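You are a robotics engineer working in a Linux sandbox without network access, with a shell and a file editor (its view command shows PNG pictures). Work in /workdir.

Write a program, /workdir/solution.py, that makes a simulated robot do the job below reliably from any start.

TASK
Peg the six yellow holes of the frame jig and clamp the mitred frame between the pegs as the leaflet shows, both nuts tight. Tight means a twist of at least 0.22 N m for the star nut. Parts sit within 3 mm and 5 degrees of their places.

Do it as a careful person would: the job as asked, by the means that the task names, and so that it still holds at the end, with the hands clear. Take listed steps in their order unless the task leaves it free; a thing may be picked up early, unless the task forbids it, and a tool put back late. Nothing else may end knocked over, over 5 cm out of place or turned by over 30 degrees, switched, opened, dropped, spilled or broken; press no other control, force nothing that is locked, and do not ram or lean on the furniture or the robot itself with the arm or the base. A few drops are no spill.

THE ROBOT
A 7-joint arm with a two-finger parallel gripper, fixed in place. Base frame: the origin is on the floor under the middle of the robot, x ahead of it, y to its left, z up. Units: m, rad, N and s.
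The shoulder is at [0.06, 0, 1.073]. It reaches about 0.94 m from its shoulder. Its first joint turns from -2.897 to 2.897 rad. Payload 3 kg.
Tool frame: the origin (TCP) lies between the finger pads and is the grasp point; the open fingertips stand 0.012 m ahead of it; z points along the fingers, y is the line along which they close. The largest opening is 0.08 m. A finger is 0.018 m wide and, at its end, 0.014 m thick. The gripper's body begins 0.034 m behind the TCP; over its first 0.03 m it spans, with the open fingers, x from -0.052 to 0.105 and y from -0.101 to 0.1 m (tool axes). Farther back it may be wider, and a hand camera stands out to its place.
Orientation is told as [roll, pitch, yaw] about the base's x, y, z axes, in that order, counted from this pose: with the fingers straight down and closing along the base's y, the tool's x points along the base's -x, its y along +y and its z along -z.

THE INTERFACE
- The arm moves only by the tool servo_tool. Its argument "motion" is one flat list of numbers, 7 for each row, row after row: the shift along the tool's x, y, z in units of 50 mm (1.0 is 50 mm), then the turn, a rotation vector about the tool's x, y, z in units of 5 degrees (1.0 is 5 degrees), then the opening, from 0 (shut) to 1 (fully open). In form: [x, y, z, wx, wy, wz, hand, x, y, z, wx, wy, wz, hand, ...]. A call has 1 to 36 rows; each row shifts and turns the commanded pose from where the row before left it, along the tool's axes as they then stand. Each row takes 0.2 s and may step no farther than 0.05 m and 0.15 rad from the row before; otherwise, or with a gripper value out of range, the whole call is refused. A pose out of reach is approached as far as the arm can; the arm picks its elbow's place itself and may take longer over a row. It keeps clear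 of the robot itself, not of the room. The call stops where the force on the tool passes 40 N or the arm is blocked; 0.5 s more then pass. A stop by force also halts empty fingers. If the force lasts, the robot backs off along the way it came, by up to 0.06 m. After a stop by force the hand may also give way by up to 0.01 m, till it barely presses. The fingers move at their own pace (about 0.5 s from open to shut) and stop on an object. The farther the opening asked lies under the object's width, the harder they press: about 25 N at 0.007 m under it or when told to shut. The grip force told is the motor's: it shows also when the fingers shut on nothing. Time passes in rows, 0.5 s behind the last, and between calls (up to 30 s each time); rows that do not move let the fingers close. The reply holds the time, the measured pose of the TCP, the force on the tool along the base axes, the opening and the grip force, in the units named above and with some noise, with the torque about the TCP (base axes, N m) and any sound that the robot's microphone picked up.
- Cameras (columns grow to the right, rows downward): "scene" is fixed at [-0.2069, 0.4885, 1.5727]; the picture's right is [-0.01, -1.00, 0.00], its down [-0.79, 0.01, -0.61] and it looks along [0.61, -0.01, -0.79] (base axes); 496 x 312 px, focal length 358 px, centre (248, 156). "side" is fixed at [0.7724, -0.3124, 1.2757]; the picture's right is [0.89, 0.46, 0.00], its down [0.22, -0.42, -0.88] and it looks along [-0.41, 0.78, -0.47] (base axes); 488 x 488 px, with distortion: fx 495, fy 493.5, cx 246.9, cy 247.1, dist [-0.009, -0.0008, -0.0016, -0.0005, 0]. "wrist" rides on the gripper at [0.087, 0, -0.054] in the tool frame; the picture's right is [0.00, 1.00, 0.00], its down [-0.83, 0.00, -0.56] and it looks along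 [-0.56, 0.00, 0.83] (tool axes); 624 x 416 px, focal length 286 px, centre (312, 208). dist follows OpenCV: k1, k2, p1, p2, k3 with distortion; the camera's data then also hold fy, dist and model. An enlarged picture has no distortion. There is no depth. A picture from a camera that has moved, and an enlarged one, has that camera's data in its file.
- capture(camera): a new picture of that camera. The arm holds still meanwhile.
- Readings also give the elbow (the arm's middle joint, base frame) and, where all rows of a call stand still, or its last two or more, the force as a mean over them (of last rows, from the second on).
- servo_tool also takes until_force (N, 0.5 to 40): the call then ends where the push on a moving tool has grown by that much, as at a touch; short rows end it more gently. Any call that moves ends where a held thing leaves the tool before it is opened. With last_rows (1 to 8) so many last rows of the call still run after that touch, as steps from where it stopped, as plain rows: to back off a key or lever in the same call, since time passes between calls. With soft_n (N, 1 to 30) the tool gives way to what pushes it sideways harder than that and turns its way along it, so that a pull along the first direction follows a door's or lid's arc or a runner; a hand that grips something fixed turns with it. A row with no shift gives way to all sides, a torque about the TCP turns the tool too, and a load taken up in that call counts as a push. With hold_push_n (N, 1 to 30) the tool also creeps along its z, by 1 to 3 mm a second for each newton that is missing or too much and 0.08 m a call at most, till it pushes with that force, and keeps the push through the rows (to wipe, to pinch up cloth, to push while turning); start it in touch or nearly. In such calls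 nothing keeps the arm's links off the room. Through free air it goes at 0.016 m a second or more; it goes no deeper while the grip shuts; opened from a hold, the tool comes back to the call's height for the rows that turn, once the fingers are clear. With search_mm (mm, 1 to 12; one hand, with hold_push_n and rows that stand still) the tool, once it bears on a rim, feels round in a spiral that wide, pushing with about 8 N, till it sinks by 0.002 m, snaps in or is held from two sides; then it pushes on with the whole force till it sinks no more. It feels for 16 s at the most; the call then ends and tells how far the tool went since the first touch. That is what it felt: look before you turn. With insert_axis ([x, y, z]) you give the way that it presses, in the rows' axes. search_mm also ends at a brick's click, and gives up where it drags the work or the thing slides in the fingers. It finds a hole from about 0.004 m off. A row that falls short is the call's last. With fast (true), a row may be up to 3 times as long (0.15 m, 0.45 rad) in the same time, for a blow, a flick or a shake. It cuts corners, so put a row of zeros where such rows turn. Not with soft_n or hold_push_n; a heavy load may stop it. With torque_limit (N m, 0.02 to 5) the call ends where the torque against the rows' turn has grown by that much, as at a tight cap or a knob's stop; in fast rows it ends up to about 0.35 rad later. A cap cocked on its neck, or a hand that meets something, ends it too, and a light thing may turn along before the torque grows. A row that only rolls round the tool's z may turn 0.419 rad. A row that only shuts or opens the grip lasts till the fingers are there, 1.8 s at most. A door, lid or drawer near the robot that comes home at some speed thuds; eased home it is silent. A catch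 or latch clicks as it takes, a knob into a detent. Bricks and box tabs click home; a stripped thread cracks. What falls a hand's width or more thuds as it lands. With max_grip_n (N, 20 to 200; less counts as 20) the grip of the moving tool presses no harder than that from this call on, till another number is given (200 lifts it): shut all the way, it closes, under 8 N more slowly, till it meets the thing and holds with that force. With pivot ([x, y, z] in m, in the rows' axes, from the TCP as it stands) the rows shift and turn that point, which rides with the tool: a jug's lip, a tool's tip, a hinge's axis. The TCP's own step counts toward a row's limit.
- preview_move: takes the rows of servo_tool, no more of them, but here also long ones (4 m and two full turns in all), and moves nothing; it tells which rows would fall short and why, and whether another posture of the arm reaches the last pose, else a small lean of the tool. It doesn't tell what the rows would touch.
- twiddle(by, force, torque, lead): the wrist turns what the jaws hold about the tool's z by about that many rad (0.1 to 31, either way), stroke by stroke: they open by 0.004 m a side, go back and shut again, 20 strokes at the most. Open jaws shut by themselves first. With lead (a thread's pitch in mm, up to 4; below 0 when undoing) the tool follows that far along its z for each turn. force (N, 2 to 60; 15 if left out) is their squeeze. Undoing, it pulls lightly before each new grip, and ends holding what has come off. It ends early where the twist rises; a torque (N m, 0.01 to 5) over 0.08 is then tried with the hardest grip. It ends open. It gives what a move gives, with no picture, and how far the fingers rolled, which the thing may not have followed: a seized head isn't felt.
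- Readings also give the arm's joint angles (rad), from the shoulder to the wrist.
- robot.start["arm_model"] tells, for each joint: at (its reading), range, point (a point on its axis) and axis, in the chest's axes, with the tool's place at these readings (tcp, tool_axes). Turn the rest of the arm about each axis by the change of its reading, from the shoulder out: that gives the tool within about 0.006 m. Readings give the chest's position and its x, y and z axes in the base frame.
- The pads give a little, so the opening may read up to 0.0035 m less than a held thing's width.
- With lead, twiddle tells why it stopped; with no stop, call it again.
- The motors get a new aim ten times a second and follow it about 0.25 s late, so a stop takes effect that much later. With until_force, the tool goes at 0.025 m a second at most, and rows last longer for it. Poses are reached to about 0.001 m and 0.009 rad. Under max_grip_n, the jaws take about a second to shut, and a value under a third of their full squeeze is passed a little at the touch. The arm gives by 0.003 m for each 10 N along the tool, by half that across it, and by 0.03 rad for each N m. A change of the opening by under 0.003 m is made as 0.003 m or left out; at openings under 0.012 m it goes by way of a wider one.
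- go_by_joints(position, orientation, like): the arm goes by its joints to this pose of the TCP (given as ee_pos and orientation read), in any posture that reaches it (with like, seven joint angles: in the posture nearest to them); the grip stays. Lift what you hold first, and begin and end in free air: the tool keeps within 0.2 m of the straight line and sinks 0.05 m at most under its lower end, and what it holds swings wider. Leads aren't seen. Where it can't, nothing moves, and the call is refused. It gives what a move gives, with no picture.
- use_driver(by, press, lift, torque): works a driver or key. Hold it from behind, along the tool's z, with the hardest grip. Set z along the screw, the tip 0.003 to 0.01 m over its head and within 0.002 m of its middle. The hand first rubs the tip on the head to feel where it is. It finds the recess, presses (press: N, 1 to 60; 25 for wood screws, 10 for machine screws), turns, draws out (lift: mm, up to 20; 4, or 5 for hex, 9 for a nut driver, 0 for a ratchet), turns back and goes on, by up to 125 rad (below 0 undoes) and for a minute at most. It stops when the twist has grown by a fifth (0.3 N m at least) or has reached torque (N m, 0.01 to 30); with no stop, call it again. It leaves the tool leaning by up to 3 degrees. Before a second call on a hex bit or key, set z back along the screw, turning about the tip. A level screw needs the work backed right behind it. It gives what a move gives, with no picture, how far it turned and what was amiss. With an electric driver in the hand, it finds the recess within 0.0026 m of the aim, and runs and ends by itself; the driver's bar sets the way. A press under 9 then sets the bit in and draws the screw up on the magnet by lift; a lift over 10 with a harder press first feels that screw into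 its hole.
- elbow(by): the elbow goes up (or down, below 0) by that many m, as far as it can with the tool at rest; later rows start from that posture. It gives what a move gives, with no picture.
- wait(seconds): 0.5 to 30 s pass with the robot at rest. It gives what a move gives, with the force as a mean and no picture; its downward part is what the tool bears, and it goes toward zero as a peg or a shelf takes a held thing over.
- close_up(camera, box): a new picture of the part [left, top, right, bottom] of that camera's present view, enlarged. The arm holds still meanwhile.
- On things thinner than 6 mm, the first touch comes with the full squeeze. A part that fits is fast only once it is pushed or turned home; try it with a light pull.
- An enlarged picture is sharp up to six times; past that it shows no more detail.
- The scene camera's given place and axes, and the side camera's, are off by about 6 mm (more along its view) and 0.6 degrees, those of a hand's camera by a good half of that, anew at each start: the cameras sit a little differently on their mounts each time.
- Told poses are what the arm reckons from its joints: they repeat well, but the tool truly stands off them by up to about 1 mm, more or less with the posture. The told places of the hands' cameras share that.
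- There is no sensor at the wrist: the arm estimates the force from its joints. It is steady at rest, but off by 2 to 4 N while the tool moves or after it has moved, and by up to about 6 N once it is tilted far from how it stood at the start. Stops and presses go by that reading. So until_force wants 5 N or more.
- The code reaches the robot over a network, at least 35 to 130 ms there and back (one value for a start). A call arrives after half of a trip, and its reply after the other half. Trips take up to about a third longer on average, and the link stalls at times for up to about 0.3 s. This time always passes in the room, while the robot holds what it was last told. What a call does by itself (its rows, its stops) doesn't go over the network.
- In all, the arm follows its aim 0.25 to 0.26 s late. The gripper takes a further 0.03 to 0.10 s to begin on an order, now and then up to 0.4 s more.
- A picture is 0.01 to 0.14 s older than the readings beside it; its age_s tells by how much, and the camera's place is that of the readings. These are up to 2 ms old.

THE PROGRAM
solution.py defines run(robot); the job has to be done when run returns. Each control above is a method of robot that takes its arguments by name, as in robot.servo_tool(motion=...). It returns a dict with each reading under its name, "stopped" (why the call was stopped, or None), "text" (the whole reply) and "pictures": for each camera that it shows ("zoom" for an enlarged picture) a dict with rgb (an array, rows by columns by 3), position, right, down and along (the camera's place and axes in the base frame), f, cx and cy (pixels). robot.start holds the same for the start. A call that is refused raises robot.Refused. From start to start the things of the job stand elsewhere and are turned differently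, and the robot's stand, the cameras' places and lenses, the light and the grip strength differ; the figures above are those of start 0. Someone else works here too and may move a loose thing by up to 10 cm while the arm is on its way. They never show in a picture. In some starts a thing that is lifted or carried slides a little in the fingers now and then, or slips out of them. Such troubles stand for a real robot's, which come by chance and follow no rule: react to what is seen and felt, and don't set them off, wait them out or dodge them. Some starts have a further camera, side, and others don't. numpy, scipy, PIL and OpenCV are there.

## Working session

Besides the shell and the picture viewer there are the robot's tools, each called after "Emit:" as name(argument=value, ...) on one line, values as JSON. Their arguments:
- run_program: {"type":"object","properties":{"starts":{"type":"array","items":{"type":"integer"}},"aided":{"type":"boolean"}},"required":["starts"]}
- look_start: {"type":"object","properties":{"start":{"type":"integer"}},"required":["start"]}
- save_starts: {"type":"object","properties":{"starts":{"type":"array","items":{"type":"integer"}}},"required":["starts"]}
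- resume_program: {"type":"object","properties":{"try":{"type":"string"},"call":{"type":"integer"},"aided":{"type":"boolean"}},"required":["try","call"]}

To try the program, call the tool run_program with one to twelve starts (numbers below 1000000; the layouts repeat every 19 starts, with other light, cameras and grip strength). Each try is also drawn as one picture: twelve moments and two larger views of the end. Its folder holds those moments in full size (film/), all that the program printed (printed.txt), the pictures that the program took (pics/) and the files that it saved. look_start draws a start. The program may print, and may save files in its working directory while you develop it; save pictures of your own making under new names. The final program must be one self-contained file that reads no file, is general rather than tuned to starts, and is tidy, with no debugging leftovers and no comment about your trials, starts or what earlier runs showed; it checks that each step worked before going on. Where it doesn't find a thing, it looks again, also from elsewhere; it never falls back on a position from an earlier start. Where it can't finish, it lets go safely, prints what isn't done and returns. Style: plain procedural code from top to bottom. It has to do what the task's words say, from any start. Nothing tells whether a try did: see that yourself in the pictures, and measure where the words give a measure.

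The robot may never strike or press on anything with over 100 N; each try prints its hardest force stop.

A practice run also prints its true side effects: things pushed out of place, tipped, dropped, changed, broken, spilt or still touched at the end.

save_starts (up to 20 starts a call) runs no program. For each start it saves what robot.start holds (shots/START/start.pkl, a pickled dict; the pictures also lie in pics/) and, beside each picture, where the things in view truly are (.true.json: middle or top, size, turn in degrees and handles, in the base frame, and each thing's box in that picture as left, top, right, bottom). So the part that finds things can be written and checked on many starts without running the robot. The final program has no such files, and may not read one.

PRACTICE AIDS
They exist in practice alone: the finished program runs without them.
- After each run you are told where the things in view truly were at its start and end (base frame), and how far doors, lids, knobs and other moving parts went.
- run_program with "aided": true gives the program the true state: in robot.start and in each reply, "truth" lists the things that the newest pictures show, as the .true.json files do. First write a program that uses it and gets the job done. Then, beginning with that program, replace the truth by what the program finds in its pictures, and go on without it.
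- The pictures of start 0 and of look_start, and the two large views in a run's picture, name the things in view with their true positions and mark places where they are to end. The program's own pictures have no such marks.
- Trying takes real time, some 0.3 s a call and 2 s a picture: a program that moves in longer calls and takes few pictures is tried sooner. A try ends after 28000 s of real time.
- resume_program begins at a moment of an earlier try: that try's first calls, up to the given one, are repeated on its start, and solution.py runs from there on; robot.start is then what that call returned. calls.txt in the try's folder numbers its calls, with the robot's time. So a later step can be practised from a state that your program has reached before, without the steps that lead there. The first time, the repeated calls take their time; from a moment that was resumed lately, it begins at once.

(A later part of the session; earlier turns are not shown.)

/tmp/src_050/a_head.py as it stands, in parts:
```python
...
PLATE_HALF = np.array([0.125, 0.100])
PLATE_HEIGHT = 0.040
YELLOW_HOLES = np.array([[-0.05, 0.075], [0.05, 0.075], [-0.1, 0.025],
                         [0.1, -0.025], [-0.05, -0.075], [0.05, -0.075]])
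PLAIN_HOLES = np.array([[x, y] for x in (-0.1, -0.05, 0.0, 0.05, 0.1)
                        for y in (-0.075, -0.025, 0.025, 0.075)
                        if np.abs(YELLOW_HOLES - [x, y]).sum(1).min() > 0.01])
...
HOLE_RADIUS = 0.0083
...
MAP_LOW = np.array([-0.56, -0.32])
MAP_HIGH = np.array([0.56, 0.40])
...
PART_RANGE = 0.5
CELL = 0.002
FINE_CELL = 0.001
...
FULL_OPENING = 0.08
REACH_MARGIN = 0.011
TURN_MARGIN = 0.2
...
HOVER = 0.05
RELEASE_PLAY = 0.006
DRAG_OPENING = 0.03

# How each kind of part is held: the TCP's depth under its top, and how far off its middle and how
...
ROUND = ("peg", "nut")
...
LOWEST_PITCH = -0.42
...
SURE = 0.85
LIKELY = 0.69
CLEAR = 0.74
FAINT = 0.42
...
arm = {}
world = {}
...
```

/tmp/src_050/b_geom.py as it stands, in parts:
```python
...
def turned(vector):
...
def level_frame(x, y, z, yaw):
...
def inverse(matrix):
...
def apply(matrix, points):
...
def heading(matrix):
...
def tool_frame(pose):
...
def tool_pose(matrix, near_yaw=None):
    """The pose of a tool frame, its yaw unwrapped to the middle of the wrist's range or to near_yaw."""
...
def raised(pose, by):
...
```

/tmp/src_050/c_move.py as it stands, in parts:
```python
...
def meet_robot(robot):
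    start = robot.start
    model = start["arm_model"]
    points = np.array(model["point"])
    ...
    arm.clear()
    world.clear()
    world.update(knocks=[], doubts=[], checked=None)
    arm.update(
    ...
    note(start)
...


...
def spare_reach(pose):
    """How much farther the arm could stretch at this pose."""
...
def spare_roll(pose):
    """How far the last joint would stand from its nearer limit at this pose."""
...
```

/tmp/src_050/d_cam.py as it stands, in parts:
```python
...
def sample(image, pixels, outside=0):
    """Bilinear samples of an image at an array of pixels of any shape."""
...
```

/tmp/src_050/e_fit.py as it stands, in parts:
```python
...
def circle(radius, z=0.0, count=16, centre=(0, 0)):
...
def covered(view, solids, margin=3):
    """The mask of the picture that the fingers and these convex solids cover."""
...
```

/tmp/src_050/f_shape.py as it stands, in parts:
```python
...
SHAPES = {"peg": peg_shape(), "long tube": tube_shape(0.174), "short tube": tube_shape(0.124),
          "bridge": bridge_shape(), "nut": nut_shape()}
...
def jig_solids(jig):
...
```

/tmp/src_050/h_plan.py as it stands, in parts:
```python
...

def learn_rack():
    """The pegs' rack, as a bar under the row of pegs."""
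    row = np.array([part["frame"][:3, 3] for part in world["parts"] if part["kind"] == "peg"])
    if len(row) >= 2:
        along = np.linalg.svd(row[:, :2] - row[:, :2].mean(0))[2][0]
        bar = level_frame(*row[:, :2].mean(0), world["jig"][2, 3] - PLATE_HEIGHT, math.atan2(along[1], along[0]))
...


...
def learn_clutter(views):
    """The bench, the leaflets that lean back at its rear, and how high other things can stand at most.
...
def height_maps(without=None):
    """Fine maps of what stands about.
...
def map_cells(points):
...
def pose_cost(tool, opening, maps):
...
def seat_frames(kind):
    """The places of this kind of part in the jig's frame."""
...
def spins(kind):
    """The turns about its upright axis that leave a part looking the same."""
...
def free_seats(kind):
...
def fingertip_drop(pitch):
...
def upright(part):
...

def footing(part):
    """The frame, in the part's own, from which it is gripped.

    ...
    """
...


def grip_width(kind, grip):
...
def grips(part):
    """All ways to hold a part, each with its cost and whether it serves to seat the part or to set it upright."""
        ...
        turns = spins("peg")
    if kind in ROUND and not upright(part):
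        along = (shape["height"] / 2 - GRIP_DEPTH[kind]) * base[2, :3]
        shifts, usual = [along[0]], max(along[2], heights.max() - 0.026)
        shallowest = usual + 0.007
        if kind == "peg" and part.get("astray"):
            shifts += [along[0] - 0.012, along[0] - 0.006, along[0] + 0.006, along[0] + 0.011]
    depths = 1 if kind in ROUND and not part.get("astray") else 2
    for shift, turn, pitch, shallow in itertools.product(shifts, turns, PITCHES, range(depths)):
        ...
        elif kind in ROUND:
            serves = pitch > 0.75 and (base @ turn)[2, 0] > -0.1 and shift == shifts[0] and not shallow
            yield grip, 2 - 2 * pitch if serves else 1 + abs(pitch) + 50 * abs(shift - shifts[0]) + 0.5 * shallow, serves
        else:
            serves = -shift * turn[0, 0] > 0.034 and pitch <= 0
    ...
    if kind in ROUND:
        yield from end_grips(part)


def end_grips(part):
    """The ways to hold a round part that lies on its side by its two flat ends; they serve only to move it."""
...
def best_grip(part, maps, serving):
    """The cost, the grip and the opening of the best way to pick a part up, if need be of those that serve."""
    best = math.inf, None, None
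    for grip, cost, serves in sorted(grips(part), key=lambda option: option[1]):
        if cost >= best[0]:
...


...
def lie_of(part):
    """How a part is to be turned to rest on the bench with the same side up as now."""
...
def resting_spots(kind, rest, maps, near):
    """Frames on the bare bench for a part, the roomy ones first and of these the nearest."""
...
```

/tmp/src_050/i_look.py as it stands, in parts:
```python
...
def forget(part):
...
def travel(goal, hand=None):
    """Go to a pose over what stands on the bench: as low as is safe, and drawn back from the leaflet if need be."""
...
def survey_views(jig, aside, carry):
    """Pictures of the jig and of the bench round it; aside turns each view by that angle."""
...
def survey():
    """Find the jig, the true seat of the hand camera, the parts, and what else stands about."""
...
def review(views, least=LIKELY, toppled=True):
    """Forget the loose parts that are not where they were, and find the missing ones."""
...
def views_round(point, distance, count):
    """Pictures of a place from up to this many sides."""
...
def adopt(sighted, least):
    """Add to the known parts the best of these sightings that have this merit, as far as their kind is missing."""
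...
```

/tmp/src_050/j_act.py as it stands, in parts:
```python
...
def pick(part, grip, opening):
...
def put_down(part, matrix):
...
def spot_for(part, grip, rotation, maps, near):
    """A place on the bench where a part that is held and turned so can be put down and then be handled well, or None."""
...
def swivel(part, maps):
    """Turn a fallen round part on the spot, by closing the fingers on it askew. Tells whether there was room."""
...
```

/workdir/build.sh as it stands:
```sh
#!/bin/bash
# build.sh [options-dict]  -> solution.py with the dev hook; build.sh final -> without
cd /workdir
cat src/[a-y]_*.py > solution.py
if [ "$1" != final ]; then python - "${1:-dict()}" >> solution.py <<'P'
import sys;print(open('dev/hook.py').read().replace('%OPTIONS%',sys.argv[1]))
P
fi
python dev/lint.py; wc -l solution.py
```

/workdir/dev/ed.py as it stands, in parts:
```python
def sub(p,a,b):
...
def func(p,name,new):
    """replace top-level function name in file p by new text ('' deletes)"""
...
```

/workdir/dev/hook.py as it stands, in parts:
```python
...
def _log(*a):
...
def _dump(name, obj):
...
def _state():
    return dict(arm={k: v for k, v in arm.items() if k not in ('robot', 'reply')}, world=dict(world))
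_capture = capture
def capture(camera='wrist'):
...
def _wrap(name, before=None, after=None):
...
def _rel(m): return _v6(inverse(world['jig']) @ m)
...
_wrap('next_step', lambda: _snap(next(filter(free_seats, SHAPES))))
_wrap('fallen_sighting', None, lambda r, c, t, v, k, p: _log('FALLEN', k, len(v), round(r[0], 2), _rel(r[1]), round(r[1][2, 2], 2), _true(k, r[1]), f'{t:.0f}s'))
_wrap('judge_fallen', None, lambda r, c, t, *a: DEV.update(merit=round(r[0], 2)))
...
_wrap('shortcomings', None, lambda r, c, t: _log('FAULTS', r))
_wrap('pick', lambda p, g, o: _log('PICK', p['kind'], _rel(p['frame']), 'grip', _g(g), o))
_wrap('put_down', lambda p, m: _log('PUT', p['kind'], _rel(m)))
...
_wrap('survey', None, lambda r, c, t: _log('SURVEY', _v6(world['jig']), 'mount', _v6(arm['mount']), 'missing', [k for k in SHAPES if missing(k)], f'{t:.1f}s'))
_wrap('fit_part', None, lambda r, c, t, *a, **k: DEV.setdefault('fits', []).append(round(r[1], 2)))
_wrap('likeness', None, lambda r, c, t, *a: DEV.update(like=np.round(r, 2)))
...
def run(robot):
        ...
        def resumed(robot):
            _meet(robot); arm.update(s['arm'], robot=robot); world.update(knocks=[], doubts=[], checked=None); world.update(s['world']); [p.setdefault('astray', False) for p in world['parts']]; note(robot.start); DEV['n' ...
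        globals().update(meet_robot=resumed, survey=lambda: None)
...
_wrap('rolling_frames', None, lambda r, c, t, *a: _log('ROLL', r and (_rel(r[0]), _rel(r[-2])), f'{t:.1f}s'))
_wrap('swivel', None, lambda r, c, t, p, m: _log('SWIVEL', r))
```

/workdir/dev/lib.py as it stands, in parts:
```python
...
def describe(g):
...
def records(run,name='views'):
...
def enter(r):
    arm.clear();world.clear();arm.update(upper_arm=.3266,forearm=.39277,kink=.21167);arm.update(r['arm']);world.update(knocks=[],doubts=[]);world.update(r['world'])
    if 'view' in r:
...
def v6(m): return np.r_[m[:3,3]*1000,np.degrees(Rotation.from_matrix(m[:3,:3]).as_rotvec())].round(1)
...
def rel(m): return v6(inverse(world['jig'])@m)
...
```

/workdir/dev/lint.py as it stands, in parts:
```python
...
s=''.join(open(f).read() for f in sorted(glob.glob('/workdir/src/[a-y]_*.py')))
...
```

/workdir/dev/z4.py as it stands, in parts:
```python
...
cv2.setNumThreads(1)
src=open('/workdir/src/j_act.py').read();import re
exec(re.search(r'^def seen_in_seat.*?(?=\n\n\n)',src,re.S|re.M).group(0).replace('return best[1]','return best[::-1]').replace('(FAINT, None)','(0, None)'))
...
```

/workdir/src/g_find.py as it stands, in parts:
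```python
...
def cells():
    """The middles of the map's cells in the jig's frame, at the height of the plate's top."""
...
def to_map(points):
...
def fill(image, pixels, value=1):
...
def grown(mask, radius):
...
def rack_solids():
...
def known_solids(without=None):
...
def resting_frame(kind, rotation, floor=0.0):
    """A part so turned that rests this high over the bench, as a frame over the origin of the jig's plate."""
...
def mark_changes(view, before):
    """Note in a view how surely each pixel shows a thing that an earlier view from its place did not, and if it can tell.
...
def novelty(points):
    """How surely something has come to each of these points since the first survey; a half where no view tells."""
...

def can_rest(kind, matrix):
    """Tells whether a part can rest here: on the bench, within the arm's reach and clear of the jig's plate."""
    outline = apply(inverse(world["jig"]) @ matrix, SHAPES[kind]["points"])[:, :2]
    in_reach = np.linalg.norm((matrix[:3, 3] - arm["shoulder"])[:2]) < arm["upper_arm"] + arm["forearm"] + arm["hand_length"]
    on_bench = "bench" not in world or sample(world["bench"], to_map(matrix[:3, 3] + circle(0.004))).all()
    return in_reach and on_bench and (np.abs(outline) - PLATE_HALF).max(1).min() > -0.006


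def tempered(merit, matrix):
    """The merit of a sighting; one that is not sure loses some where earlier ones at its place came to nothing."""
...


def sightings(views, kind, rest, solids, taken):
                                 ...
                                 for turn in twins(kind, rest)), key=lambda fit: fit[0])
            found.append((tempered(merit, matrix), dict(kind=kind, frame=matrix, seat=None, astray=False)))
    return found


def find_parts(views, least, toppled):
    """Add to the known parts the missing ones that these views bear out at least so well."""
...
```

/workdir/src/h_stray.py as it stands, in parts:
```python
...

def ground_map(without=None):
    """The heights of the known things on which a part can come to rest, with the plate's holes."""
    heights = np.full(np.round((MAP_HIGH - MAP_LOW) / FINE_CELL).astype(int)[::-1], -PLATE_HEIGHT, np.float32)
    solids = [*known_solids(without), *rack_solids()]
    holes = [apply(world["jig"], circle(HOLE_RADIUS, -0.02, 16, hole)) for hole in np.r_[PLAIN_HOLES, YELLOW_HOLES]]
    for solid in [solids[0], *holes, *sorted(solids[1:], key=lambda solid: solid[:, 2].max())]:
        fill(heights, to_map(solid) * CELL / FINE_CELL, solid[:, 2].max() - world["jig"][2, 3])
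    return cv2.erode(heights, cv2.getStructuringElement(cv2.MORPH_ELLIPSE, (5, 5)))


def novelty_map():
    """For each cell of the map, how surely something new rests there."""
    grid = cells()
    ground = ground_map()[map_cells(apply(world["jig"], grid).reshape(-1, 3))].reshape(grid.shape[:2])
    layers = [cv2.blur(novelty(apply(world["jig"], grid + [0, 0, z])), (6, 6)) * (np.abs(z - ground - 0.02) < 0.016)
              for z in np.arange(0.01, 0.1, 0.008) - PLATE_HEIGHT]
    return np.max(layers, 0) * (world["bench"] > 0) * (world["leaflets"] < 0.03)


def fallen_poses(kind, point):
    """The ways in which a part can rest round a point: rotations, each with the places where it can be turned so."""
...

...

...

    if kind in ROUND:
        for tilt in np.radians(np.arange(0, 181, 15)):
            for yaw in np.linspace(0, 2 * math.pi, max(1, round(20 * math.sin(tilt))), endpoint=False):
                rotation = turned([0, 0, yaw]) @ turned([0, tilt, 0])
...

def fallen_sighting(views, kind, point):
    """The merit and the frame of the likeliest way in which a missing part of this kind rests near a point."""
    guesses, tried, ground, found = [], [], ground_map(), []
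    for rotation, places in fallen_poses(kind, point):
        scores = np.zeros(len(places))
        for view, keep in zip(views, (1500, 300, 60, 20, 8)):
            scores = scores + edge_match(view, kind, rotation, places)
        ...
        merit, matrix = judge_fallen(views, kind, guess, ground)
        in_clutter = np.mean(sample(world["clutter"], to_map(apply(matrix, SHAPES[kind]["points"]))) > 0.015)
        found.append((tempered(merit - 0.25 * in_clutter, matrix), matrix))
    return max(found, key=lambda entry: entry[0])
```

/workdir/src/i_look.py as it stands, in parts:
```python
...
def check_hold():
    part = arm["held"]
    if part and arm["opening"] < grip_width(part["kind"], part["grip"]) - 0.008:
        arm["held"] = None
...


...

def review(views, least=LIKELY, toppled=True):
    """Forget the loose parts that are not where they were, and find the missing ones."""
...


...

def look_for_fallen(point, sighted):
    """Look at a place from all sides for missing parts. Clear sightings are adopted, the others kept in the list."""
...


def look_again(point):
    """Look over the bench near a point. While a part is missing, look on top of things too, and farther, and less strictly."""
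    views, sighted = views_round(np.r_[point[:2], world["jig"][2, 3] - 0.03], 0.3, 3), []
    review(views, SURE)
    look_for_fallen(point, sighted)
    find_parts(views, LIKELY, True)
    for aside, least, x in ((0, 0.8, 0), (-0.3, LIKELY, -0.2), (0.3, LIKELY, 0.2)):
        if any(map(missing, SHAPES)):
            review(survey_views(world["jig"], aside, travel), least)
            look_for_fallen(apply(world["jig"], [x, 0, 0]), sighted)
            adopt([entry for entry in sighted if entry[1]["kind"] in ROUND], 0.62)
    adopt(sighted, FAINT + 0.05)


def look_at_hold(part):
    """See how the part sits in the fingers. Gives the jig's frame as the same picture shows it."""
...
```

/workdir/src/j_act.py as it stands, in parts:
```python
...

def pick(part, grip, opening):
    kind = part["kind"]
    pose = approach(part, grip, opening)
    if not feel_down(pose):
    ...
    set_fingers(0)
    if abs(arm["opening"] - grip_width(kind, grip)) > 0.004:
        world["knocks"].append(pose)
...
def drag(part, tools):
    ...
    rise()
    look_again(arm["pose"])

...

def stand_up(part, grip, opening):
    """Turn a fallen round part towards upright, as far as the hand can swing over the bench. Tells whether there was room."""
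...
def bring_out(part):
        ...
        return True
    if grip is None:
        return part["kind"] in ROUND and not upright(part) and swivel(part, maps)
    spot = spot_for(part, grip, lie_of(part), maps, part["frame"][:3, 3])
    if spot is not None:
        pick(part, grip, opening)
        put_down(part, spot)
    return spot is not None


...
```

View /tmp/a.png

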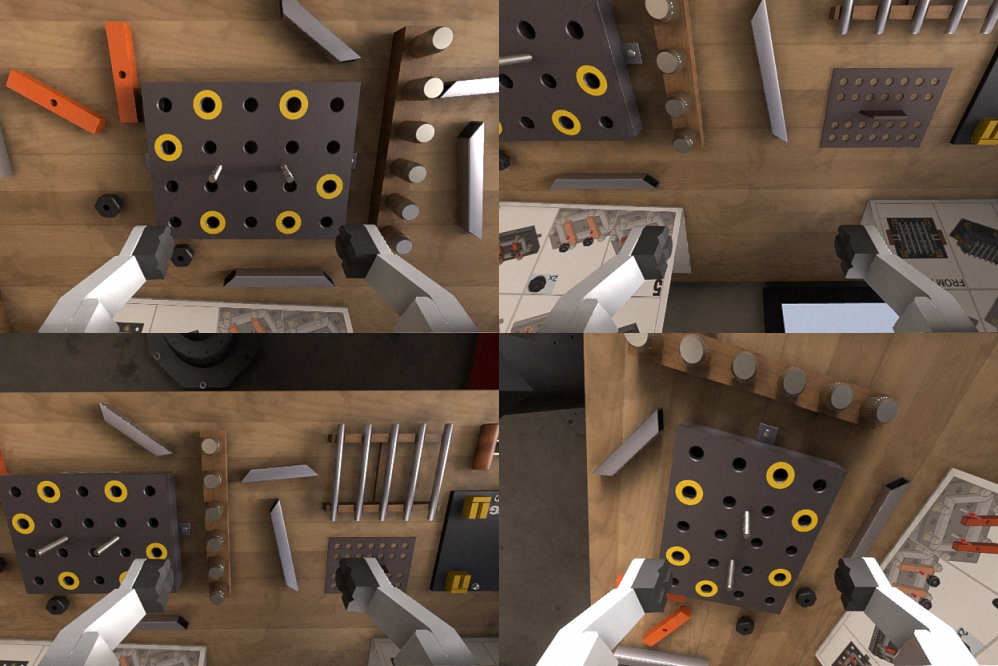

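```bash
cd /workdir; cat > /tmp/e1.py <<'E'
exec(open('dev/ed.py').read())
func('h_stray.py','ground_map','''
def ground_map(without=None):
    """The heights of the known things on which a part can come to rest, with the plate's holes."""
    heights = np.full(np.round((MAP_HIGH - MAP_LOW) / FINE_CELL).astype(int)[::-1], -PLATE_HEIGHT, np.float32)
    plate, feet, *solids = *known_solids(without), *rack_solids()
    holes = [apply(world["jig"], circle(HOLE_RADIUS, -0.02, 16, hole)) for hole in np.r_[PLAIN_HOLES, YELLOW_HOLES]]
    for solid in [feet, plate, *holes, *sorted(solids, key=lambda solid: solid[:, 2].max())]:
        fill(heights, to_map(solid) * CELL / FINE_CELL, solid[:, 2].max() - world["jig"][2, 3])
    return cv2.erode(heights, cv2.getStructuringElement(cv2.MORPH_ELLIPSE, (5, 5)))
''')
func('h_stray.py','novelty_map','''
def novelty_map():
    """For each cell of the map, how surely something new rests there."""
    grid = cells()
    ground = ground_map()[map_cells(apply(world["jig"], grid).reshape(-1, 3))].reshape(grid.shape[:2])
    layers = [cv2.blur(novelty(apply(world["jig"], grid + [0, 0, z])), (6, 6)) * (np.abs(z - ground - 0.02) < 0.016)
              for z in np.arange(0.01, 0.1, 0.008) - PLATE_HEIGHT]
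    open_bench = (grown(1 - world["bench"], 5) == 0) & (world["leaflets"] < 0.03) & (np.abs(grid[..., 0]) < PART_RANGE)
    return np.max(layers, 0) * open_bench
''')
sub('h_stray.py','''    guesses, tried, ground, found = [], [], ground_map(), []
    for rotation, places in fallen_poses(kind, point):
        scores = np.zeros(len(places))
''','''    guesses, tried, ground, found = [], [], ground_map(), []
    for rotation, places in fallen_poses(kind, point):
        scores = sample(novel, to_map(places))
''')
sub('h_stray.py','def fallen_sighting(views, kind, point):','def fallen_sighting(views, kind, point, novel):')
sub('h_stray.py','''rests near a point."""''','''rests near a point.

    Places that the map novel marks are preferred.
    """''')
sub('h_stray.py','''        in_clutter = np.mean(sample(world["clutter"], to_map(apply(matrix, SHAPES[kind]["points"]))) > 0.015)
        found.append((tempered(merit - 0.25 * in_clutter, matrix), matrix))''','''        found.append((tempered(merit, kind, matrix), matrix))''')
func('g_find.py','tempered','''
def tempered(merit, kind, matrix):
    """The merit of a sighting, less where earlier ones came to nothing or where nothing has changed since the first survey."""
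    doubts = sum(np.linalg.norm(place - matrix[:3, 3]) < 0.015 for place in world["doubts"])
    unchanged = 0.75 - novelty(apply(matrix, 0.6 * SHAPES[kind]["points"])).mean() if world["second survey"] else 0
    return merit - 0.06 * doubts * (merit < SURE) - 0.6 * unchanged
''')
sub('g_find.py','tempered(merit, matrix), dict','tempered(merit, kind, matrix), dict')
func('g_find.py','can_rest','''
def can_rest(kind, matrix):
    """Tells whether a part can rest here: on the open bench, within the arm's reach and clear of the jig's plate."""
    outline = apply(inverse(world["jig"]) @ matrix, SHAPES[kind]["points"])[:, :2]
    in_reach = np.linalg.norm((matrix[:3, 3] - arm["shoulder"])[:2]) < arm["upper_arm"] + arm["forearm"] + arm["hand_length"]
    foot = to_map(matrix[:3, 3] + circle(0.004))
    on_bench = "bench" not in world or sample(world["bench"], foot).all() and sample(world["leaflets"], foot).min() < 0.03
    return in_reach and on_bench and (np.abs(outline) - PLATE_HALF).max(1).min() > -0.006
''')
sub('c_move.py','world.update(knocks=[], doubts=[], checked=None)','world.update({"knocks": [], "doubts": [], "checked": None, "second survey": []})')
sub('i_look.py','''    learn_rack()
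    learn_clutter(views)
''','''    learn_rack()
    learn_clutter(views)
    parts = known_solids()[len(jig_solids(jig)):]
    world["first survey"] = [dict(view, parts=covered(view, parts, 4)) for view in views]
''')
func('i_look.py','look_for_fallen','''
def survey_again():
    """Take the first survey's pictures anew, and note in each what has changed."""
    views = []
    for before in world["first survey"]:
        travel(tool_pose(before["tool"]), FULL_OPENING)
        views.append(capture())
        mark_changes(views[-1], before)
    return views


def look_for_fallen(point):
    """Look from all sides at the places that have changed since the first survey, those near the point first."""
    novel, grid, sighted, seen = novelty_map(), apply(world["jig"], cells()), [], []
    promise = novel - 0.3 * np.linalg.norm(grid[..., :2] - point[:2], axis=2)
    while any(map(missing, SHAPES)) and len(seen) < 4 and promise.max() > 0.4:
        place = grid[np.unravel_index(promise.argmax(), promise.shape)]
        promise[np.linalg.norm(grid - place, axis=2) < 0.07] = 0
        seen.append(views_round(place - [0, 0, 0.01], 0.27, 5))
        find_parts(seen[-1], 0.8, True)
        for kind in filter(missing, SHAPES) if len(seen[-1]) > 1 else ():
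            merit, matrix = fallen_sighting(seen[-1], kind, place, novel)
            sighted.append((merit, dict(kind=kind, frame=matrix, seat=None, astray=True)))
            adopt(sighted, CLEAR)
    for views in [*seen, world["second survey"]]:
        find_parts(views, LIKELY, True)
    adopt(sighted, FAINT + 0.08)
''')
func('i_look.py','look_again','''
def look_again(point):
    """Look over the bench near a point. While a part is missing, look for what has changed, and then from new sides."""
    world["second survey"] = []
    review(views_round(np.r_[point[:2], world["jig"][2, 3] - 0.03], 0.3, 3), SURE)
    if any(map(missing, SHAPES)):
        world["second survey"] = survey_again()
        review(world["second survey"], SURE)
    if any(map(missing, SHAPES)):
        look_for_fallen(point)
    world["second survey"] = []
    for aside in (-0.3, 0.3):
        if any(map(missing, SHAPES)):
            review(survey_views(world["jig"], aside, travel), 0.75)
''')
sub('i_look.py','def review(views, least=LIKELY, toppled=True):','def review(views, least, toppled=True):')
sub('i_look.py','''arm["opening"] < grip_width(part["kind"], part["grip"]) - 0.008:''','''arm["opening"] < EMPTY_GRIP:''')
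sub('a_head.py','RELEASE_PLAY = 0.006\n','RELEASE_PLAY = 0.006\nEMPTY_GRIP = 0.01\n')
# grips
sub('h_plan.py','''        shallowest = usual + 0.007
        if kind == "peg" and part.get("astray"):
            shifts += [along[0] - 0.012, along[0] - 0.006, along[0] + 0.006, along[0] + 0.011]
''','''        shallowest = usual + 0.007
''')
sub('h_plan.py','''            serves = pitch > 0.75 and (base @ turn)[2, 0] > -0.1 and shift == shifts[0] and not shallow
            yield grip, 2 - 2 * pitch if serves else 1 + abs(pitch) + 50 * abs(shift - shifts[0]) + 0.5 * shallow, serves
''','''            serves = pitch > 0.75 and (base @ turn)[2, 0] > -0.1 and not shallow
            yield grip, 2 - 2 * pitch if serves else 1 + abs(pitch) + 0.5 * shallow, serves
''')
sub('h_plan.py','''    if kind in ROUND:
        yield from end_grips(part)
''','''    if kind in ROUND and not upright(part):
        yield from pinches(part)
''')
func('h_plan.py','end_grips','''
def pinches(part):
    """The ways to pinch a fallen round part from any side. It may turn as the fingers close, so they serve only to move it."""
    for turn in np.arange(24) * math.pi / 12:
        level = footing(part) @ level_frame(0, 0, 0, turn)
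        points = apply(inverse(level), SHAPES[part["kind"]]["points"])
        low, middle = points.min(0), (points.min(0) + points.max(0)) / 2
        for aside, pitch, lift in itertools.product((0, -0.005, 0.005, -0.01, 0.01), (0, -0.25, 0.25, 0.55), (0, 0.007)):
            height = max(lift, low[2] + fingertip_drop(pitch) + 0.003)
            cost = 1.5 + abs(math.sin(turn)) + abs(math.sin(2 * turn)) + abs(pitch) + 70 * (abs(aside) + lift)
            yield level @ tool_frame([middle[0] + aside, middle[1], height, 0, pitch, 0]), cost, False
''')
sub('h_plan.py','''def footing(part):''','''def tumbled(part):
    return part["kind"] in ROUND and not upright(part)


def footing(part):''')
sub('h_plan.py','''    if kind in ROUND and not upright(part):
        along''','''    if tumbled(part):
        along''')
sub('h_plan.py','''    if kind in ROUND and not upright(part):
        yield from''','''    if tumbled(part):
        yield from''')
func('j_act.py','swivel','')
sub('j_act.py','''def pick(part, grip, opening):
    kind = part["kind"]
''','''def pick(part, grip, opening, play=0.004):
    """Take a part up. The fingers may close by this play farther than its width."""
    kind, width = part["kind"], grip_width(part["kind"], grip)
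''')
sub('j_act.py','''    if abs(arm["opening"] - grip_width(kind, grip)) > 0.004:''','''    if not max(width - play, EMPTY_GRIP) < arm["opening"] < width + 0.004:''')
func('j_act.py','stand_up','''
def set_aside(part, grip, opening, rotation):
    """Take a part up and put it down, turned so, where it can be handled well. Tells whether there was such a place."""
    spot, may_turn = spot_for(part, grip, rotation, height_maps(part), part["frame"][:3, 3]), tumbled(part)
    if spot is not None:
        pick(part, grip, opening, 0.04 if may_turn else 0.004)
        put_down(part, spot)
        if may_turn:
            forget(part)
            look_again(spot[:3, 3])
    return spot is not None


def stand_up(part, grip, opening):
    """Turn a fallen round part towards upright, as far as the hand can swing over the bench. Tells whether there was room."""
    tilt = math.acos(np.clip(part["frame"][2, 2], -1, 1))
    pitch = max(LOWEST_PITCH, tool_pose(part["frame"] @ grip)[4] - tilt)
    return set_aside(part, grip, opening, (tool_frame([0, 0, 0, 0, pitch, 0]) @ inverse(grip))[:3, :3])
''')
sub('j_act.py','''    if grip is None:
        return part["kind"] in ROUND and not upright(part) and swivel(part, maps)
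    spot = spot_for(part, grip, lie_of(part), maps, part["frame"][:3, 3])
    if spot is not None:
        pick(part, grip, opening)
        put_down(part, spot)
    return spot is not None
''','''    return grip is not None and set_aside(part, grip, opening, lie_of(part))
''')
# hook
sub('../dev/hook.py',"_wrap('swivel', None, lambda r, c, t, p, m: _log('SWIVEL', r))\n","_wrap('views_round', lambda p, d, n: n == 5 and _log('PLACE', (apply(inverse(world['jig']), p) * 1000).round()))\n_wrap('spot_for', None, lambda r, c, t, *a: _log('SPOT', r is not None and _rel(r), f'{t:.1f}s'))\n")
sub('../dev/hook.py',"lambda r, c, t, v, k, p: _log('FALLEN'","lambda r, c, t, v, k, p, n: _log('FALLEN'")
sub('../dev/hook.py',"lambda p, g, o: _log('PICK'","lambda p, g, o, *a: _log('PICK'")
sub('../dev/hook.py',"world=dict(world))","world={k: v for k, v in world.items() if 'survey' not in k})")
sub('../dev/hook.py',"world.update(knocks=[], doubts=[], checked=None); world.update(s['world']);","world.update(s['world']); world['first survey'] = pickle.load(open(f'/workdir/runs/{folder}/first.pkl', 'rb'));")
sub('../dev/hook.py',"_wrap('fit_part', None","_wrap('survey', None, lambda r, c, t: _dump('first.pkl', [{k: x for k, x in v.items() if k not in ('tints', 'edges', 'grey', 'plain grey', 'orange')} for v in world['first survey']]))\n_wrap('fit_part', None")
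sub('../dev/lib.py',"world.update(knocks=[],doubts=[]);world.update(r['world'])","world.update({'knocks':[],'doubts':[],'second survey':[]});world.update(r['world'])")
E
python /tmp/e1.py; ./build.sh "dict()"; cat /tmp/t7.py; cat dev/a2.py; df -h /workdir | tail -1; du -sh runs
```

```text
UNKNOWN KEYS world {'doubts', 'knocks'}
unused keys world {'second survey', 'first survey'}
2192 solution.py
exec(open('dev/lib.py').read())
S=[s for s in records(sys.argv[1],'states') if s['n']==int(sys.argv[2])][-1];enter(S)
for part in [p for p in world['parts'] if p['kind']=='peg' and p['seat'] is None and not upright(p)]:
    maps=height_maps(part);c,grip,o=best_grip(part,maps,False);print(rel(part['frame']),c,None if grip is None else v6(grip))
    if grip is None: continue
    kind='peg';rot=lie_of(part)
    spots=resting_spots(kind, resting_frame(kind, rot), maps, part['frame'][:3,3]);print(len(spots))
    k=0
    for m in spots:
        pc=pose_cost(m @ grip, grip_width(kind, grip) + RELEASE_PLAY, maps)
        if pc<1.2:
            k+=1;print(rel(m),round(pc,2),best_grip(dict(kind=kind,frame=m),maps,True)[0])
            if k>5:break
    print(k)
exec(open('dev/lib.py').read())
S=[s for s in records(sys.argv[1],'states') if s['n']==int(sys.argv[2])][-1];enter(S)
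for part in [p for p in world['parts'] if p['kind']==sys.argv[3] and p['seat'] is None]:
    maps=height_maps(part);print(rel(part['frame']),part['astray'],describe(best_grip(part,maps,True)),describe(best_grip(part,maps,False)))
    for grip,cost,serves in grips(part):
        tool=part['frame']@grip;pose=tool_pose(tool);w=grip_width(part['kind'],grip)
        if len(sys.argv)>4: print(pose[3:].round(2),round(cost,2),serves,'reach',round(spare_reach(pose),3),round(spare_reach(raised(pose,HOVER)),3),'roll',round(spare_roll(pose),2),{k:round(float(v),3) for k,v in gaps(apply(tool,hand_points(w+0.005)),maps).items()})
save('/tmp/a.png',map_image())
/dev/vda        252G   22G   60G  27% /
20G	runs
```

```bash
cd /workdir; sed -i 's/"first survey"/"first_survey"/g; s/"second survey"/"second_survey"/g' src/*.py; sed -i "s/'first survey'/'first_survey'/g; s/'second survey'/'second_survey'/g" dev/hook.py dev/lib.py
cat > /tmp/e2.py <<'E'
exec(open('dev/ed.py').read())
sub('c_move.py','world.update({"knocks": [], "doubts": [], "checked": None, "second_survey": []})','world.update(knocks=[], doubts=[], checked=None, second_survey=[])')
sub('h_plan.py','''    if tumbled(part):
        yield from pinches(part)
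''','')
sub('h_plan.py','''    best = math.inf, None, None
    for grip, cost, serves in sorted(grips(part), key=lambda option: option[1]):''','''    best, options = (math.inf, None, None), [*grips(part), *(pinches(part) if tumbled(part) and not serving else ())]
    for grip, cost, serves in sorted(options, key=lambda option: option[1]):''')
E
python /tmp/e2.py; ./build.sh "dict()"
cat > /tmp/t10.py <<'E'
exec(open('dev/lib.py').read())
seen=set()
for run in sys.argv[1:]:
  for S in records(run,'states'):
    enter(S)
    for part in [p for p in world['parts'] if p['kind']=='peg' and p['seat'] is None and p['frame'] is not None and not upright(p)]:
        key=(run,*(rel(part['frame'])[:2]/15).round())
        if key in seen: continue
        seen.add(key);world['knocks']=[]
        maps=height_maps(part);t=time.time();a=best_grip(part,maps,True);b=best_grip(part,maps,False);t1=time.time()
        s=None if b[1] is None or a[0]<=4 else spot_for(part,b[1],lie_of(part),maps,part['frame'][:3,3])
        ax=(inverse(world['jig'])@part['frame'])[:3,2]
        print(run[-2:],S['n'],rel(part['frame'])[:3].round(),ax.round(1),'serve',describe(a),'| any',describe(b),'' if b[1] is None else round(abs(b[1][2,1]),1),f'{t1-t:.1f}s','spot',a[0]>4 and (s is not None and rel(s)[:2]),f'{time.time()-t1:.1f}s')
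E
python /tmp/t10.py 054_start6{0,1,2,3,4,5,6,7} 050_start58
```

```text
2190 solution.py
61 154 [-114.  368.  -28.] [-0.4  0.9  0. ] serve NONE | any NONE  0.1s spot False 0.0s
61 215 [-108.  -78.   12.] [ 0.8 -0.6  0. ] serve NONE | any c1.6 s-7 p1.55 o41 0.0 0.0s spot False 0.2s
61 521 [-150.  107.  -24.] [-1.  0. -0.] serve NONE | any c1.7 s-2 p1.54 o41 0.0 0.0s spot False 0.2s
61 630 [159. -80. -23.] [-0.  -1.   0.1] serve NONE | any c4.4 s-2 p0.52 o69 0.9 0.7s spot [ 250. -150.] 0.3s
61 736 [-106.  -84.   26.] [ 0.6 -0.3 -0.7] serve NONE | any c1.1 s-5 p0.76 o41 0.0 0.0s spot False 0.2s
62 76 [-157.  -24.  -28.] [-0.4  0.9  0. ] serve NONE | any c4.3 s-4 p0.25 o70 1.0 0.6s spot False 0.2s
62 329 [213. 114. -16.] [-0.1 -1.  -0.3] serve NONE | any c1.2 s-2 p1.40 o41 0.0 0.0s spot False 0.3s
62 335 [-161.  -16.  -28.] [ 0.5 -0.9 -0. ] serve NONE | any c4.0 s-2 p0.52 o69 0.9 0.5s spot [-325.  -25.] 0.3s
62 671 [  86. -160.  -25.] [1.  0.1 0.1] serve NONE | any c1.0 s-0 p-1.46 o41 0.0 0.0s spot [ 200. -100.] 0.1s
62 691 [ 200. -100.  -27.] [1.  0.  0.1] serve c1.3 s-3 p-0.66 o41 | any c1.0 s-0 p-1.46 o41 0.0 0.0s spot False 0.0s
63 87 [ 45. 184. -28.] [ 1.  -0.  -0.1] serve NONE | any NONE  0.8s spot False 0.0s
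63 103 [270. 181. -28.] [0.6 0.8 0. ] serve NONE | any NONE  0.6s spot False 0.0s
63 245 [-10. -32.  10.] [1. 0. 0.] serve NONE | any c1.5 s-7 p-1.56 o41 0.0 0.0s spot [200. -50.] 0.1s
63 359 [  64. -172.  -23.] [-0.9 -0.5  0.3] serve c13.9 s-0 p-0.51 o41 | any c1.1 s0 p1.31 o41 0.0 0.0s spot [ 175. -175.] 0.1s
63 372 [200. -50. -27.] [ 1. -0.  0.] serve c1.3 s-5 p-0.76 o41 | any c1.0 s-2 p-1.56 o41 0.0 0.0s spot False 0.0s
63 393 [ 175. -175.  -26.] [ 1.  -0.   0.3] serve c0.5 s-0 p-0.51 o41 | any c0.5 s-0 p-0.51 o41 0.0 0.0s spot False 0.0s
63 521 [ 112. -177.  -25.] [-1.   0.1 -0.2] serve NONE | any c1.1 s-2 p1.42 o41 0.0 0.0s spot False 0.4s
63 744 [-57.  -6.  -6.] [-0.3  0.9 -0.2] serve NONE | any NONE  0.8s spot False 0.0s
64 57 [-165.  -28.  -28.] [1. 0. 0.] serve NONE | any c3.1 s-4 p-1.32 o41 0.0 0.2s spot [-325.   50.] 0.4s
64 79 [-150.  -27.  -21.] [-0.9  0.   0.5] serve NONE | any c1.8 s-0 p-1.02 o41 0.0 0.1s spot [-275.   -0.] 0.3s
64 92 [-275.   -0.  -21.] [-0.6  0.6  0.5] serve c1.8 s-0 p-0.22 o41 | any c1.0 s-0 p-1.02 o41 0.0 0.0s spot False 0.0s
64 129 [-278.    3.  -28.] [-0.7  0.7 -0. ] serve NONE | any c1.1 s-2 p-1.57 o41 0.0 0.0s spot [-275.   50.] 0.4s
64 129 [-164.   14.  -28.] [-0.  1.  0.] serve NONE | any c3.7 s-4 p0.00 o68 1.0 0.4s spot False 0.3s
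64 431 [189. -62. -24.] [ 0.8 -0.6 -0. ] serve NONE | any c1.1 s-2 p1.56 o41 0.0 0.0s spot [275. -25.] 0.3s
64 451 [275. -25. -27.] [-0.7  0.7 -0. ] serve c5.2 s-5 p-0.69 o41 | any c0.3 s-5 p-0.69 o41 0.0 0.0s spot [200.  50.] 0.7s
64 569 [228.  19. -27.] [ 0.8 -0.7 -0.1] serve NONE | any c1.1 s-2 p1.48 o41 0.0 0.0s spot False 0.3s
64 585 [-157.   -4.  -28.] [-0.4  0.9  0. ] serve NONE | any c4.0 s-2 p-0.52 o69 0.9 0.6s spot False 0.2s
65 134 [-143.  -84.  -27.] [ 0.4  0.9 -0.1] serve NONE | any c3.8 s-7 p0.52 o69 0.9 0.5s spot [ 100. -150.] 0.2s
65 242 [169. -56. -26.] [ 0.8 -0.6 -0. ] serve NONE | any c1.1 s-2 p1.57 o41 0.0 0.0s spot [ 175. -150.] 0.1s
65 262 [ 175. -150.  -28.] [ 1.  0. -0.] serve c1.2 s-5 p-0.77 o41 | any c0.5 s-5 p-0.77 o41 0.0 0.0s spot False 0.0s
65 615 [299. -91. -28.] [ 0.3  0.9 -0.1] serve NONE | any c4.6 s-7 p-1.44 o35 0.0 0.8s spot [250. -25.] 0.1s
65 615 [ 95. 193. -11.] [ 0.1 -0.3 -0.9] serve NONE | any NONE  0.6s spot False 0.0s
65 635 [250. -25. -25.] [-0.   1.  -0.1] serve c0.9 s-5 p-0.90 o41 | any c0.9 s-5 p-0.90 o41 0.0 0.0s spot False 0.0s
65 877 [62. 75. 12.] [-1.   0.1 -0.3] serve NONE | any c1.8 s-7 p1.06 o41 0.0 0.1s spot False 0.2s
65 877 [-281.   16.  -30.] [ 0.1 -1.   0.1] serve NONE | any c3.4 s-7 p0.00 o69 1.0 0.3s spot False 0.2s
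65 997 [175. 117. -15.] [-0.  -1.  -0.3] serve NONE | any c1.1 s-2 p1.27 o41 0.0 0.0s spot False 0.3s
65 1213 [-199.   19.    6.] [ 0.2 -0.7  0.7] serve NONE | any c1.1 s-0 p0.78 o41 0.0 0.0s spot False 0.3s
66 176 [  66. -149.  -27.] [ 0.9 -0.4 -0. ] serve NONE | any c1.2 s-2 p1.53 o41 0.0 0.0s spot [ 200. -125.] 0.1s
66 196 [ 200. -125.  -27.] [ 1.  0. -0.] serve c1.3 s-5 p-0.71 o41 | any c1.0 s-2 p1.53 o41 0.0 0.0s spot False 0.0s
66 343 [ 125. -175.  -27.] [ 1.   0.  -0.1] serve c4.0 s-5 p-0.72 o41 | any c0.3 s-5 p-0.72 o41 0.0 0.0s spot False 0.0s
66 457 [193. -57. -25.] [1.  0.3 0.1] serve NONE | any c1.0 s-1 p-1.51 o41 0.0 0.0s spot [ 250. -150.] 0.3s
66 478 [ 250. -150.  -27.] [-0.7  0.7  0.1] serve c1.2 s-4 p-0.61 o41 | any c0.4 s-4 p-0.71 o41 0.0 0.0s spot False 0.0s
66 592 [ 205. -106.  -21.] [ 0.8 -0.6  0.2] serve NONE | any c1.1 s0 p1.39 o41 0.0 0.0s spot [225.  -0.] 0.3s
66 726 [275. -75. -24.] [-0.7  0.7 -0.2] serve c5.5 s-4 p-0.89 o41 | any c0.2 s-4 p-0.89 o41 0.0 0.0s spot [275. -75.] 0.5s
66 842 [234. -32. -24.] [ 0.7 -0.7  0. ] serve NONE | any c1.1 s-2 p1.55 o41 0.0 0.0s spot [325.  75.] 0.2s
66 862 [325.  75. -27.] [1. 0. 0.] serve c2.3 s-5 p-0.65 o41 | any c1.8 s-5 p-0.75 o41 0.0 0.1s spot False 0.0s
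67 122 [-137.  -79.  -26.] [0.2 1.  0.1] serve NONE | any c3.3 s-2 p0.52 o69 0.9 0.3s spot False 0.2s
67 311 [183. 111. -25.] [-1.  0.  0.] serve NONE | any c3.7 s-7 p-1.01 o56 0.5 0.4s spot [300.  75.] 0.2s
67 432 [213. -54. -24.] [ 0.9 -0.4  0.1] serve NONE | any c1.1 s-1 p1.50 o41 0.0 0.0s spot [ 150. -150.] 0.4s
67 452 [ 150. -150.  -27.] [1.  0.  0.1] serve c1.4 s-4 p-0.60 o41 | any c0.6 s-4 p-0.60 o41 0.0 0.0s spot False 0.0s
67 476 [-107. -113.  -14.] [-0.  0. -1.] serve NONE | any c1.7 s-0 p-0.00 o41 0.0 0.3s spot [-100. -150.] 0.1s
67 952 [157. 217. -27.] [-0.8  0.5 -0.2] serve NONE | any NONE  0.3s spot False 0.0s
58 191 [-166.    9.  -27.] [-0.  -1.  -0.1] serve NONE | any c4.5 s-7 p0.00 o69 1.0 0.7s spot False 0.2s
58 197 [-156.    9.  -28.] [0. 1. 0.] serve NONE | any c3.8 s-7 p0.00 o68 1.0 0.4s spot False 0.2s
58 317 [151. -68.  -8.] [ 1.  -0.1 -0.3] serve NONE | any c1.1 s-4 p-1.03 o41 0.0 0.0s spot [275. -75.] 0.6s
58 427 [-165.    7.  -14.] [-0.1 -0.8 -0.5] serve NONE | any c3.6 s-1 p-0.13 o69 0.8 0.3s spot [-100.  150.] 0.1s
58 648 [138.  -4. -12.] [ 0.   0.2 -1. ] serve NONE | any c2.2 s-3 p0.15 o40 0.2 0.5s spot [200.   0.] 0.1s
58 996 [-231.   15.  -34.] [-0.   1.  -0.1] serve NONE | any NONE  0.8s spot False 0.0s
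58 1340 [139.  15. -35.] [ 0.   1.  -0.1] serve NONE | any NONE  0.7s spot False 0.0s<sys>:0: UserWarning: Gimbal lock detected. Setting third angle to zero since it is not possible to uniquely determine all angles.
```

```bash
cd /workdir; cat > /tmp/t11.py <<'E'
exec(open('dev/lib.py').read())
for run,n in eval(sys.argv[1]):
  S=[s for s in records(run,'states') if s['n']==n][-1];enter(S);world['knocks']=[]
  for part in [p for p in world['parts'] if p['kind']=='peg' and p['seat'] is None and not upright(p)]:
    maps=height_maps(part);c,grip,o=best_grip(part,maps,False);kind='peg'
    t=time.time();spots=resting_spots(kind, resting_frame(kind, lie_of(part)), maps, part['frame'][:3,3]);t1=time.time()
    ok=[m for m in spots if pose_cost(m @ grip, grip_width(kind, grip) + RELEASE_PLAY, maps)<1.2];t2=time.time()
    cs=np.array([best_grip(dict(kind=kind,frame=m),maps,True)[0] for m in ok])
    print(run,n,len(spots),len(ok),'first<6',np.argmax(cs<6),'first<1.3',np.argmax(cs<1.3),(cs<6).sum(),(cs<2).sum(),cs.min().round(1),f'{t1-t:.1f} {t2-t1:.1f} {time.time()-t2:.1f}',[ (*rel(ok[k])[:2].round().tolist(),round(math.degrees(heading(inverse(world["jig"])@ok[k])))) for k in np.argsort(cs)[:6]])
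E
python /tmp/t11.py "[('054_start61',215),('054_start61',521),('054_start62',76),('054_start62',329),('054_start63',521),('054_start64',585),('054_start65',997),('054_start67',122),('050_start58',197)]"
```

```text
054_start61 215 1221 601 first<6 141 first<1.3 153 49 13 0.3 0.1 0.2 2.1 [(100.0, -200.0, 0), (200.0, -200.0, 0), (300.0, 25.0, 135), (-100.0, -200.0, -180), (350.0, 50.0, 135), (175.0, 125.0, 0)]
054_start61 521 1216 601 first<6 135 first<1.3 0 14 0 4.3 0.1 0.2 2.2 [(200.0, -200.0, -179), (100.0, -200.0, -179), (175.0, -200.0, -179), (300.0, 50.0, -44), (300.0, 25.0, -44), (-100.0, -200.0, 1)]
054_start62 76 1280 290 first<6 76 first<1.3 0 9 0 4.2 0.1 0.2 0.8 [(250.0, -175.0, 136), (225.0, -175.0, 136), (250.0, -125.0, 136), (250.0, -150.0, 136), (225.0, -150.0, 136), (200.0, -125.0, 1)]
054_start62 329 1270 233 first<6 0 first<1.3 0 0 0 inf 0.1 0.2 0.9 [(275.0, 100.0, 46), (150.0, 150.0, 91), (225.0, -50.0, 46), (250.0, -50.0, -179), (250.0, -50.0, 1), (250.0, -50.0, 46)]
054_start63 521 808 321 first<6 0 first<1.3 0 20 0 3.5 0.1 0.2 1.2 [(175.0, -125.0, 44), (250.0, -175.0, 134), (150.0, -125.0, -1), (175.0, -50.0, -1), (175.0, -100.0, -1), (175.0, -75.0, -1)]
054_start63 521 724 273 first<6 55 first<1.3 0 2 0 5.1 0.1 0.1 1.0 [(250.0, -175.0, -43), (200.0, 75.0, -178), (175.0, -125.0, -178), (200.0, -125.0, -178), (250.0, -200.0, -178), (200.0, -100.0, -178)]
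054_start64 585 1316 626 first<6 204 first<1.3 0 31 0 4.9 0.1 0.3 3.0 [(150.0, -125.0, -12), (200.0, -200.0, -12), (175.0, -200.0, -12), (150.0, -150.0, -12), (175.0, -125.0, 33), (175.0, -150.0, 33)]
054_start64 585 1233 557 first<6 109 first<1.3 0 25 0 4.9 0.1 0.3 2.2 [(175.0, -200.0, 57), (150.0, -150.0, 57), (200.0, -200.0, 57), (175.0, -175.0, 102), (175.0, -125.0, 102), (175.0, -150.0, 102)]
054_start65 997 990 484 first<6 0 first<1.3 0 0 0 inf 0.1 0.2 2.1 [(250.0, 125.0, -138), (250.0, 150.0, 177), (250.0, 150.0, -138), (250.0, 150.0, -3), (250.0, 150.0, 42), (250.0, 150.0, 87)]
054_start67 122 1113 450 first<6 46 first<1.3 106 46 20 1.0 0.1 0.3 1.8 [(175.0, -175.0, 38), (250.0, -175.0, 128), (225.0, -175.0, 128), (275.0, -175.0, 128), (250.0, -150.0, 128), (175.0, -175.0, -7)]
050_start58 197 1386 753 first<6 0 first<1.3 0 0 0 6.1 0.1 0.3 2.8 [(200.0, -200.0, -10), (275.0, -125.0, 125), (275.0, -75.0, 125), (275.0, 0.0, 125), (275.0, -100.0, 125), (275.0, -150.0, 125)]
```

```bash
cd /workdir; cat > /tmp/t12.py <<'E'
exec(open('dev/lib.py').read())
for run,n in eval(sys.argv[1]):
  S=[s for s in records(run,'states') if s['n']==n][-1];enter(S);world['knocks']=[]
  maps=height_maps();print(run,'jig',v6(world['jig']),'shoulder in jig',(apply(inverse(world['jig']),arm['shoulder'])*1000).round(),'free',free_seats('peg'))
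  rest=resting_frame('peg',turned([0,math.pi/2,0]))
  part=dict(kind='peg',frame=world['jig']@level_frame(.2,-.1,0,0)@rest)
  for grip,cost,serves in grips(part):
    if serves:
      print('pitch',tool_pose(part['frame']@grip)[4].round(2))
      for seat in free_seats('peg'):
        out=[]
        for spin in spins('peg')[::2]:
            tool=world['jig']@seat_frames('peg')[seat]@spin@grip;pose=tool_pose(tool);c=pose_cost(tool,.031,maps)
            out.append(f'{c:.1f}' if c<99 else 'R' if spare_reach(raised(pose,HOVER))<REACH_MARGIN or spare_reach(pose)<REACH_MARGIN else 'W' if spare_roll(pose)<TURN_MARGIN else 'X')
        print('  seat',seat,' '.join(out))
      for x,y in ((.2,-.1),(0,-.17),(-.3,-.1)):
        out=[]
        for yaw in np.arange(12)*math.pi/6:
            tool=world['jig']@level_frame(x,y,0,yaw)@rest@grip;pose=tool_pose(tool);c=pose_cost(tool,.041,maps)
            out.append(f'{c:.1f}' if c<99 else 'R' if spare_reach(raised(pose,HOVER))<REACH_MARGIN or spare_reach(pose)<REACH_MARGIN else 'W' if spare_roll(pose)<TURN_MARGIN else 'X')
        print('  pick',x,y,' '.join(out))
E
python /tmp/t12.py "[('054_start61',521),('054_start62',76),('050_start58',197)]"
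```

```text
054_start61 jig [462.6 378.8 779.9   0.    0.  -45. ] shoulder in jig [ -17. -553.  293.] free [5]
pitch 0.8
  seat 5 X 10.6 X 11.8 13.5 4.7 X X X X W W
  pick 0.2 -0.1 X X X X X X X X X W W X
  pick 0 -0.17 X X X X X X X X X X W W
  pick -0.3 -0.1 W X X X X X X X X X X W
pitch 0.9
  seat 5 X 8.0 X 8.4 9.7 3.7 X X X X W W
  pick 0.2 -0.1 X X 2.0 X X X X X X W W X
  pick 0 -0.17 X X X X X X X X X X W W
  pick -0.3 -0.1 W X X X X X X X X X X W
054_start62 jig [533.3 449.  778.4   0.    0.  -45. ] shoulder in jig [ -17. -652.  295.] free [2, 3, 4, 5]
pitch 0.8
  seat 2 X X X X X X X X R R R R
  seat 3 X X X 6.3 7.5 1.9 0.0 0.7 R R W W
  seat 4 X 4.5 10.1 6.8 10.2 6.9 X X X X W W
  seat 5 X 7.6 9.9 7.4 9.8 3.6 0.0 X X X W W
  pick 0.2 -0.1 0.8 0.9 2.0 X X X X X X W W 2.1
  pick 0 -0.17 X X X X X X X X 18.0 12.9 W W
  pick -0.3 -0.1 W X X R R X X X X X X W
pitch 0.9
  seat 2 X X 4.0 X X X X X R R R W
  seat 3 X X 5.6 4.1 4.9 1.2 0.0 0.0 0.0 X W W
  seat 4 0.7 3.2 7.0 4.6 7.0 5.0 X X X X W W
  seat 5 X 5.5 6.8 5.0 6.7 2.5 0.0 X X X W W
  pick 0.2 -0.1 1.1 X R R X X X X X W W 2.5
  pick 0 -0.17 X X X X X X X X 22.8 16.2 W W
  pick -0.3 -0.1 W X X R R R X X X X X W
050_start58 jig [498.5 342.7 779.2   0.    0.  -45. ] shoulder in jig [ -67. -553.  294.] free [4, 5]
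pitch 0.8
  seat 4 X 8.1 14.7 10.3 14.5 7.4 X X X X W W
  seat 5 X 12.0 13.1 12.6 12.0 3.0 X X X X W X
  pick 0.2 -0.1 0.8 X X X X X X X X W W 1.2
  pick 0 -0.17 X X X X X X X X 24.9 22.8 W W
  pick -0.3 -0.1 W X X X X X X X X X X W
pitch 0.9
  seat 4 X 6.1 10.6 7.4 10.5 5.8 X X X X W W
  seat 5 X 8.9 9.3 9.0 8.6 2.4 X X X X W X
  pick 0.2 -0.1 1.0 X X X X X X X X W W 1.5
  pick 0 -0.17 X X X X X X X X 30.7 27.9 W W
  pick -0.3 -0.1 W X X X X X X X X X X W
```

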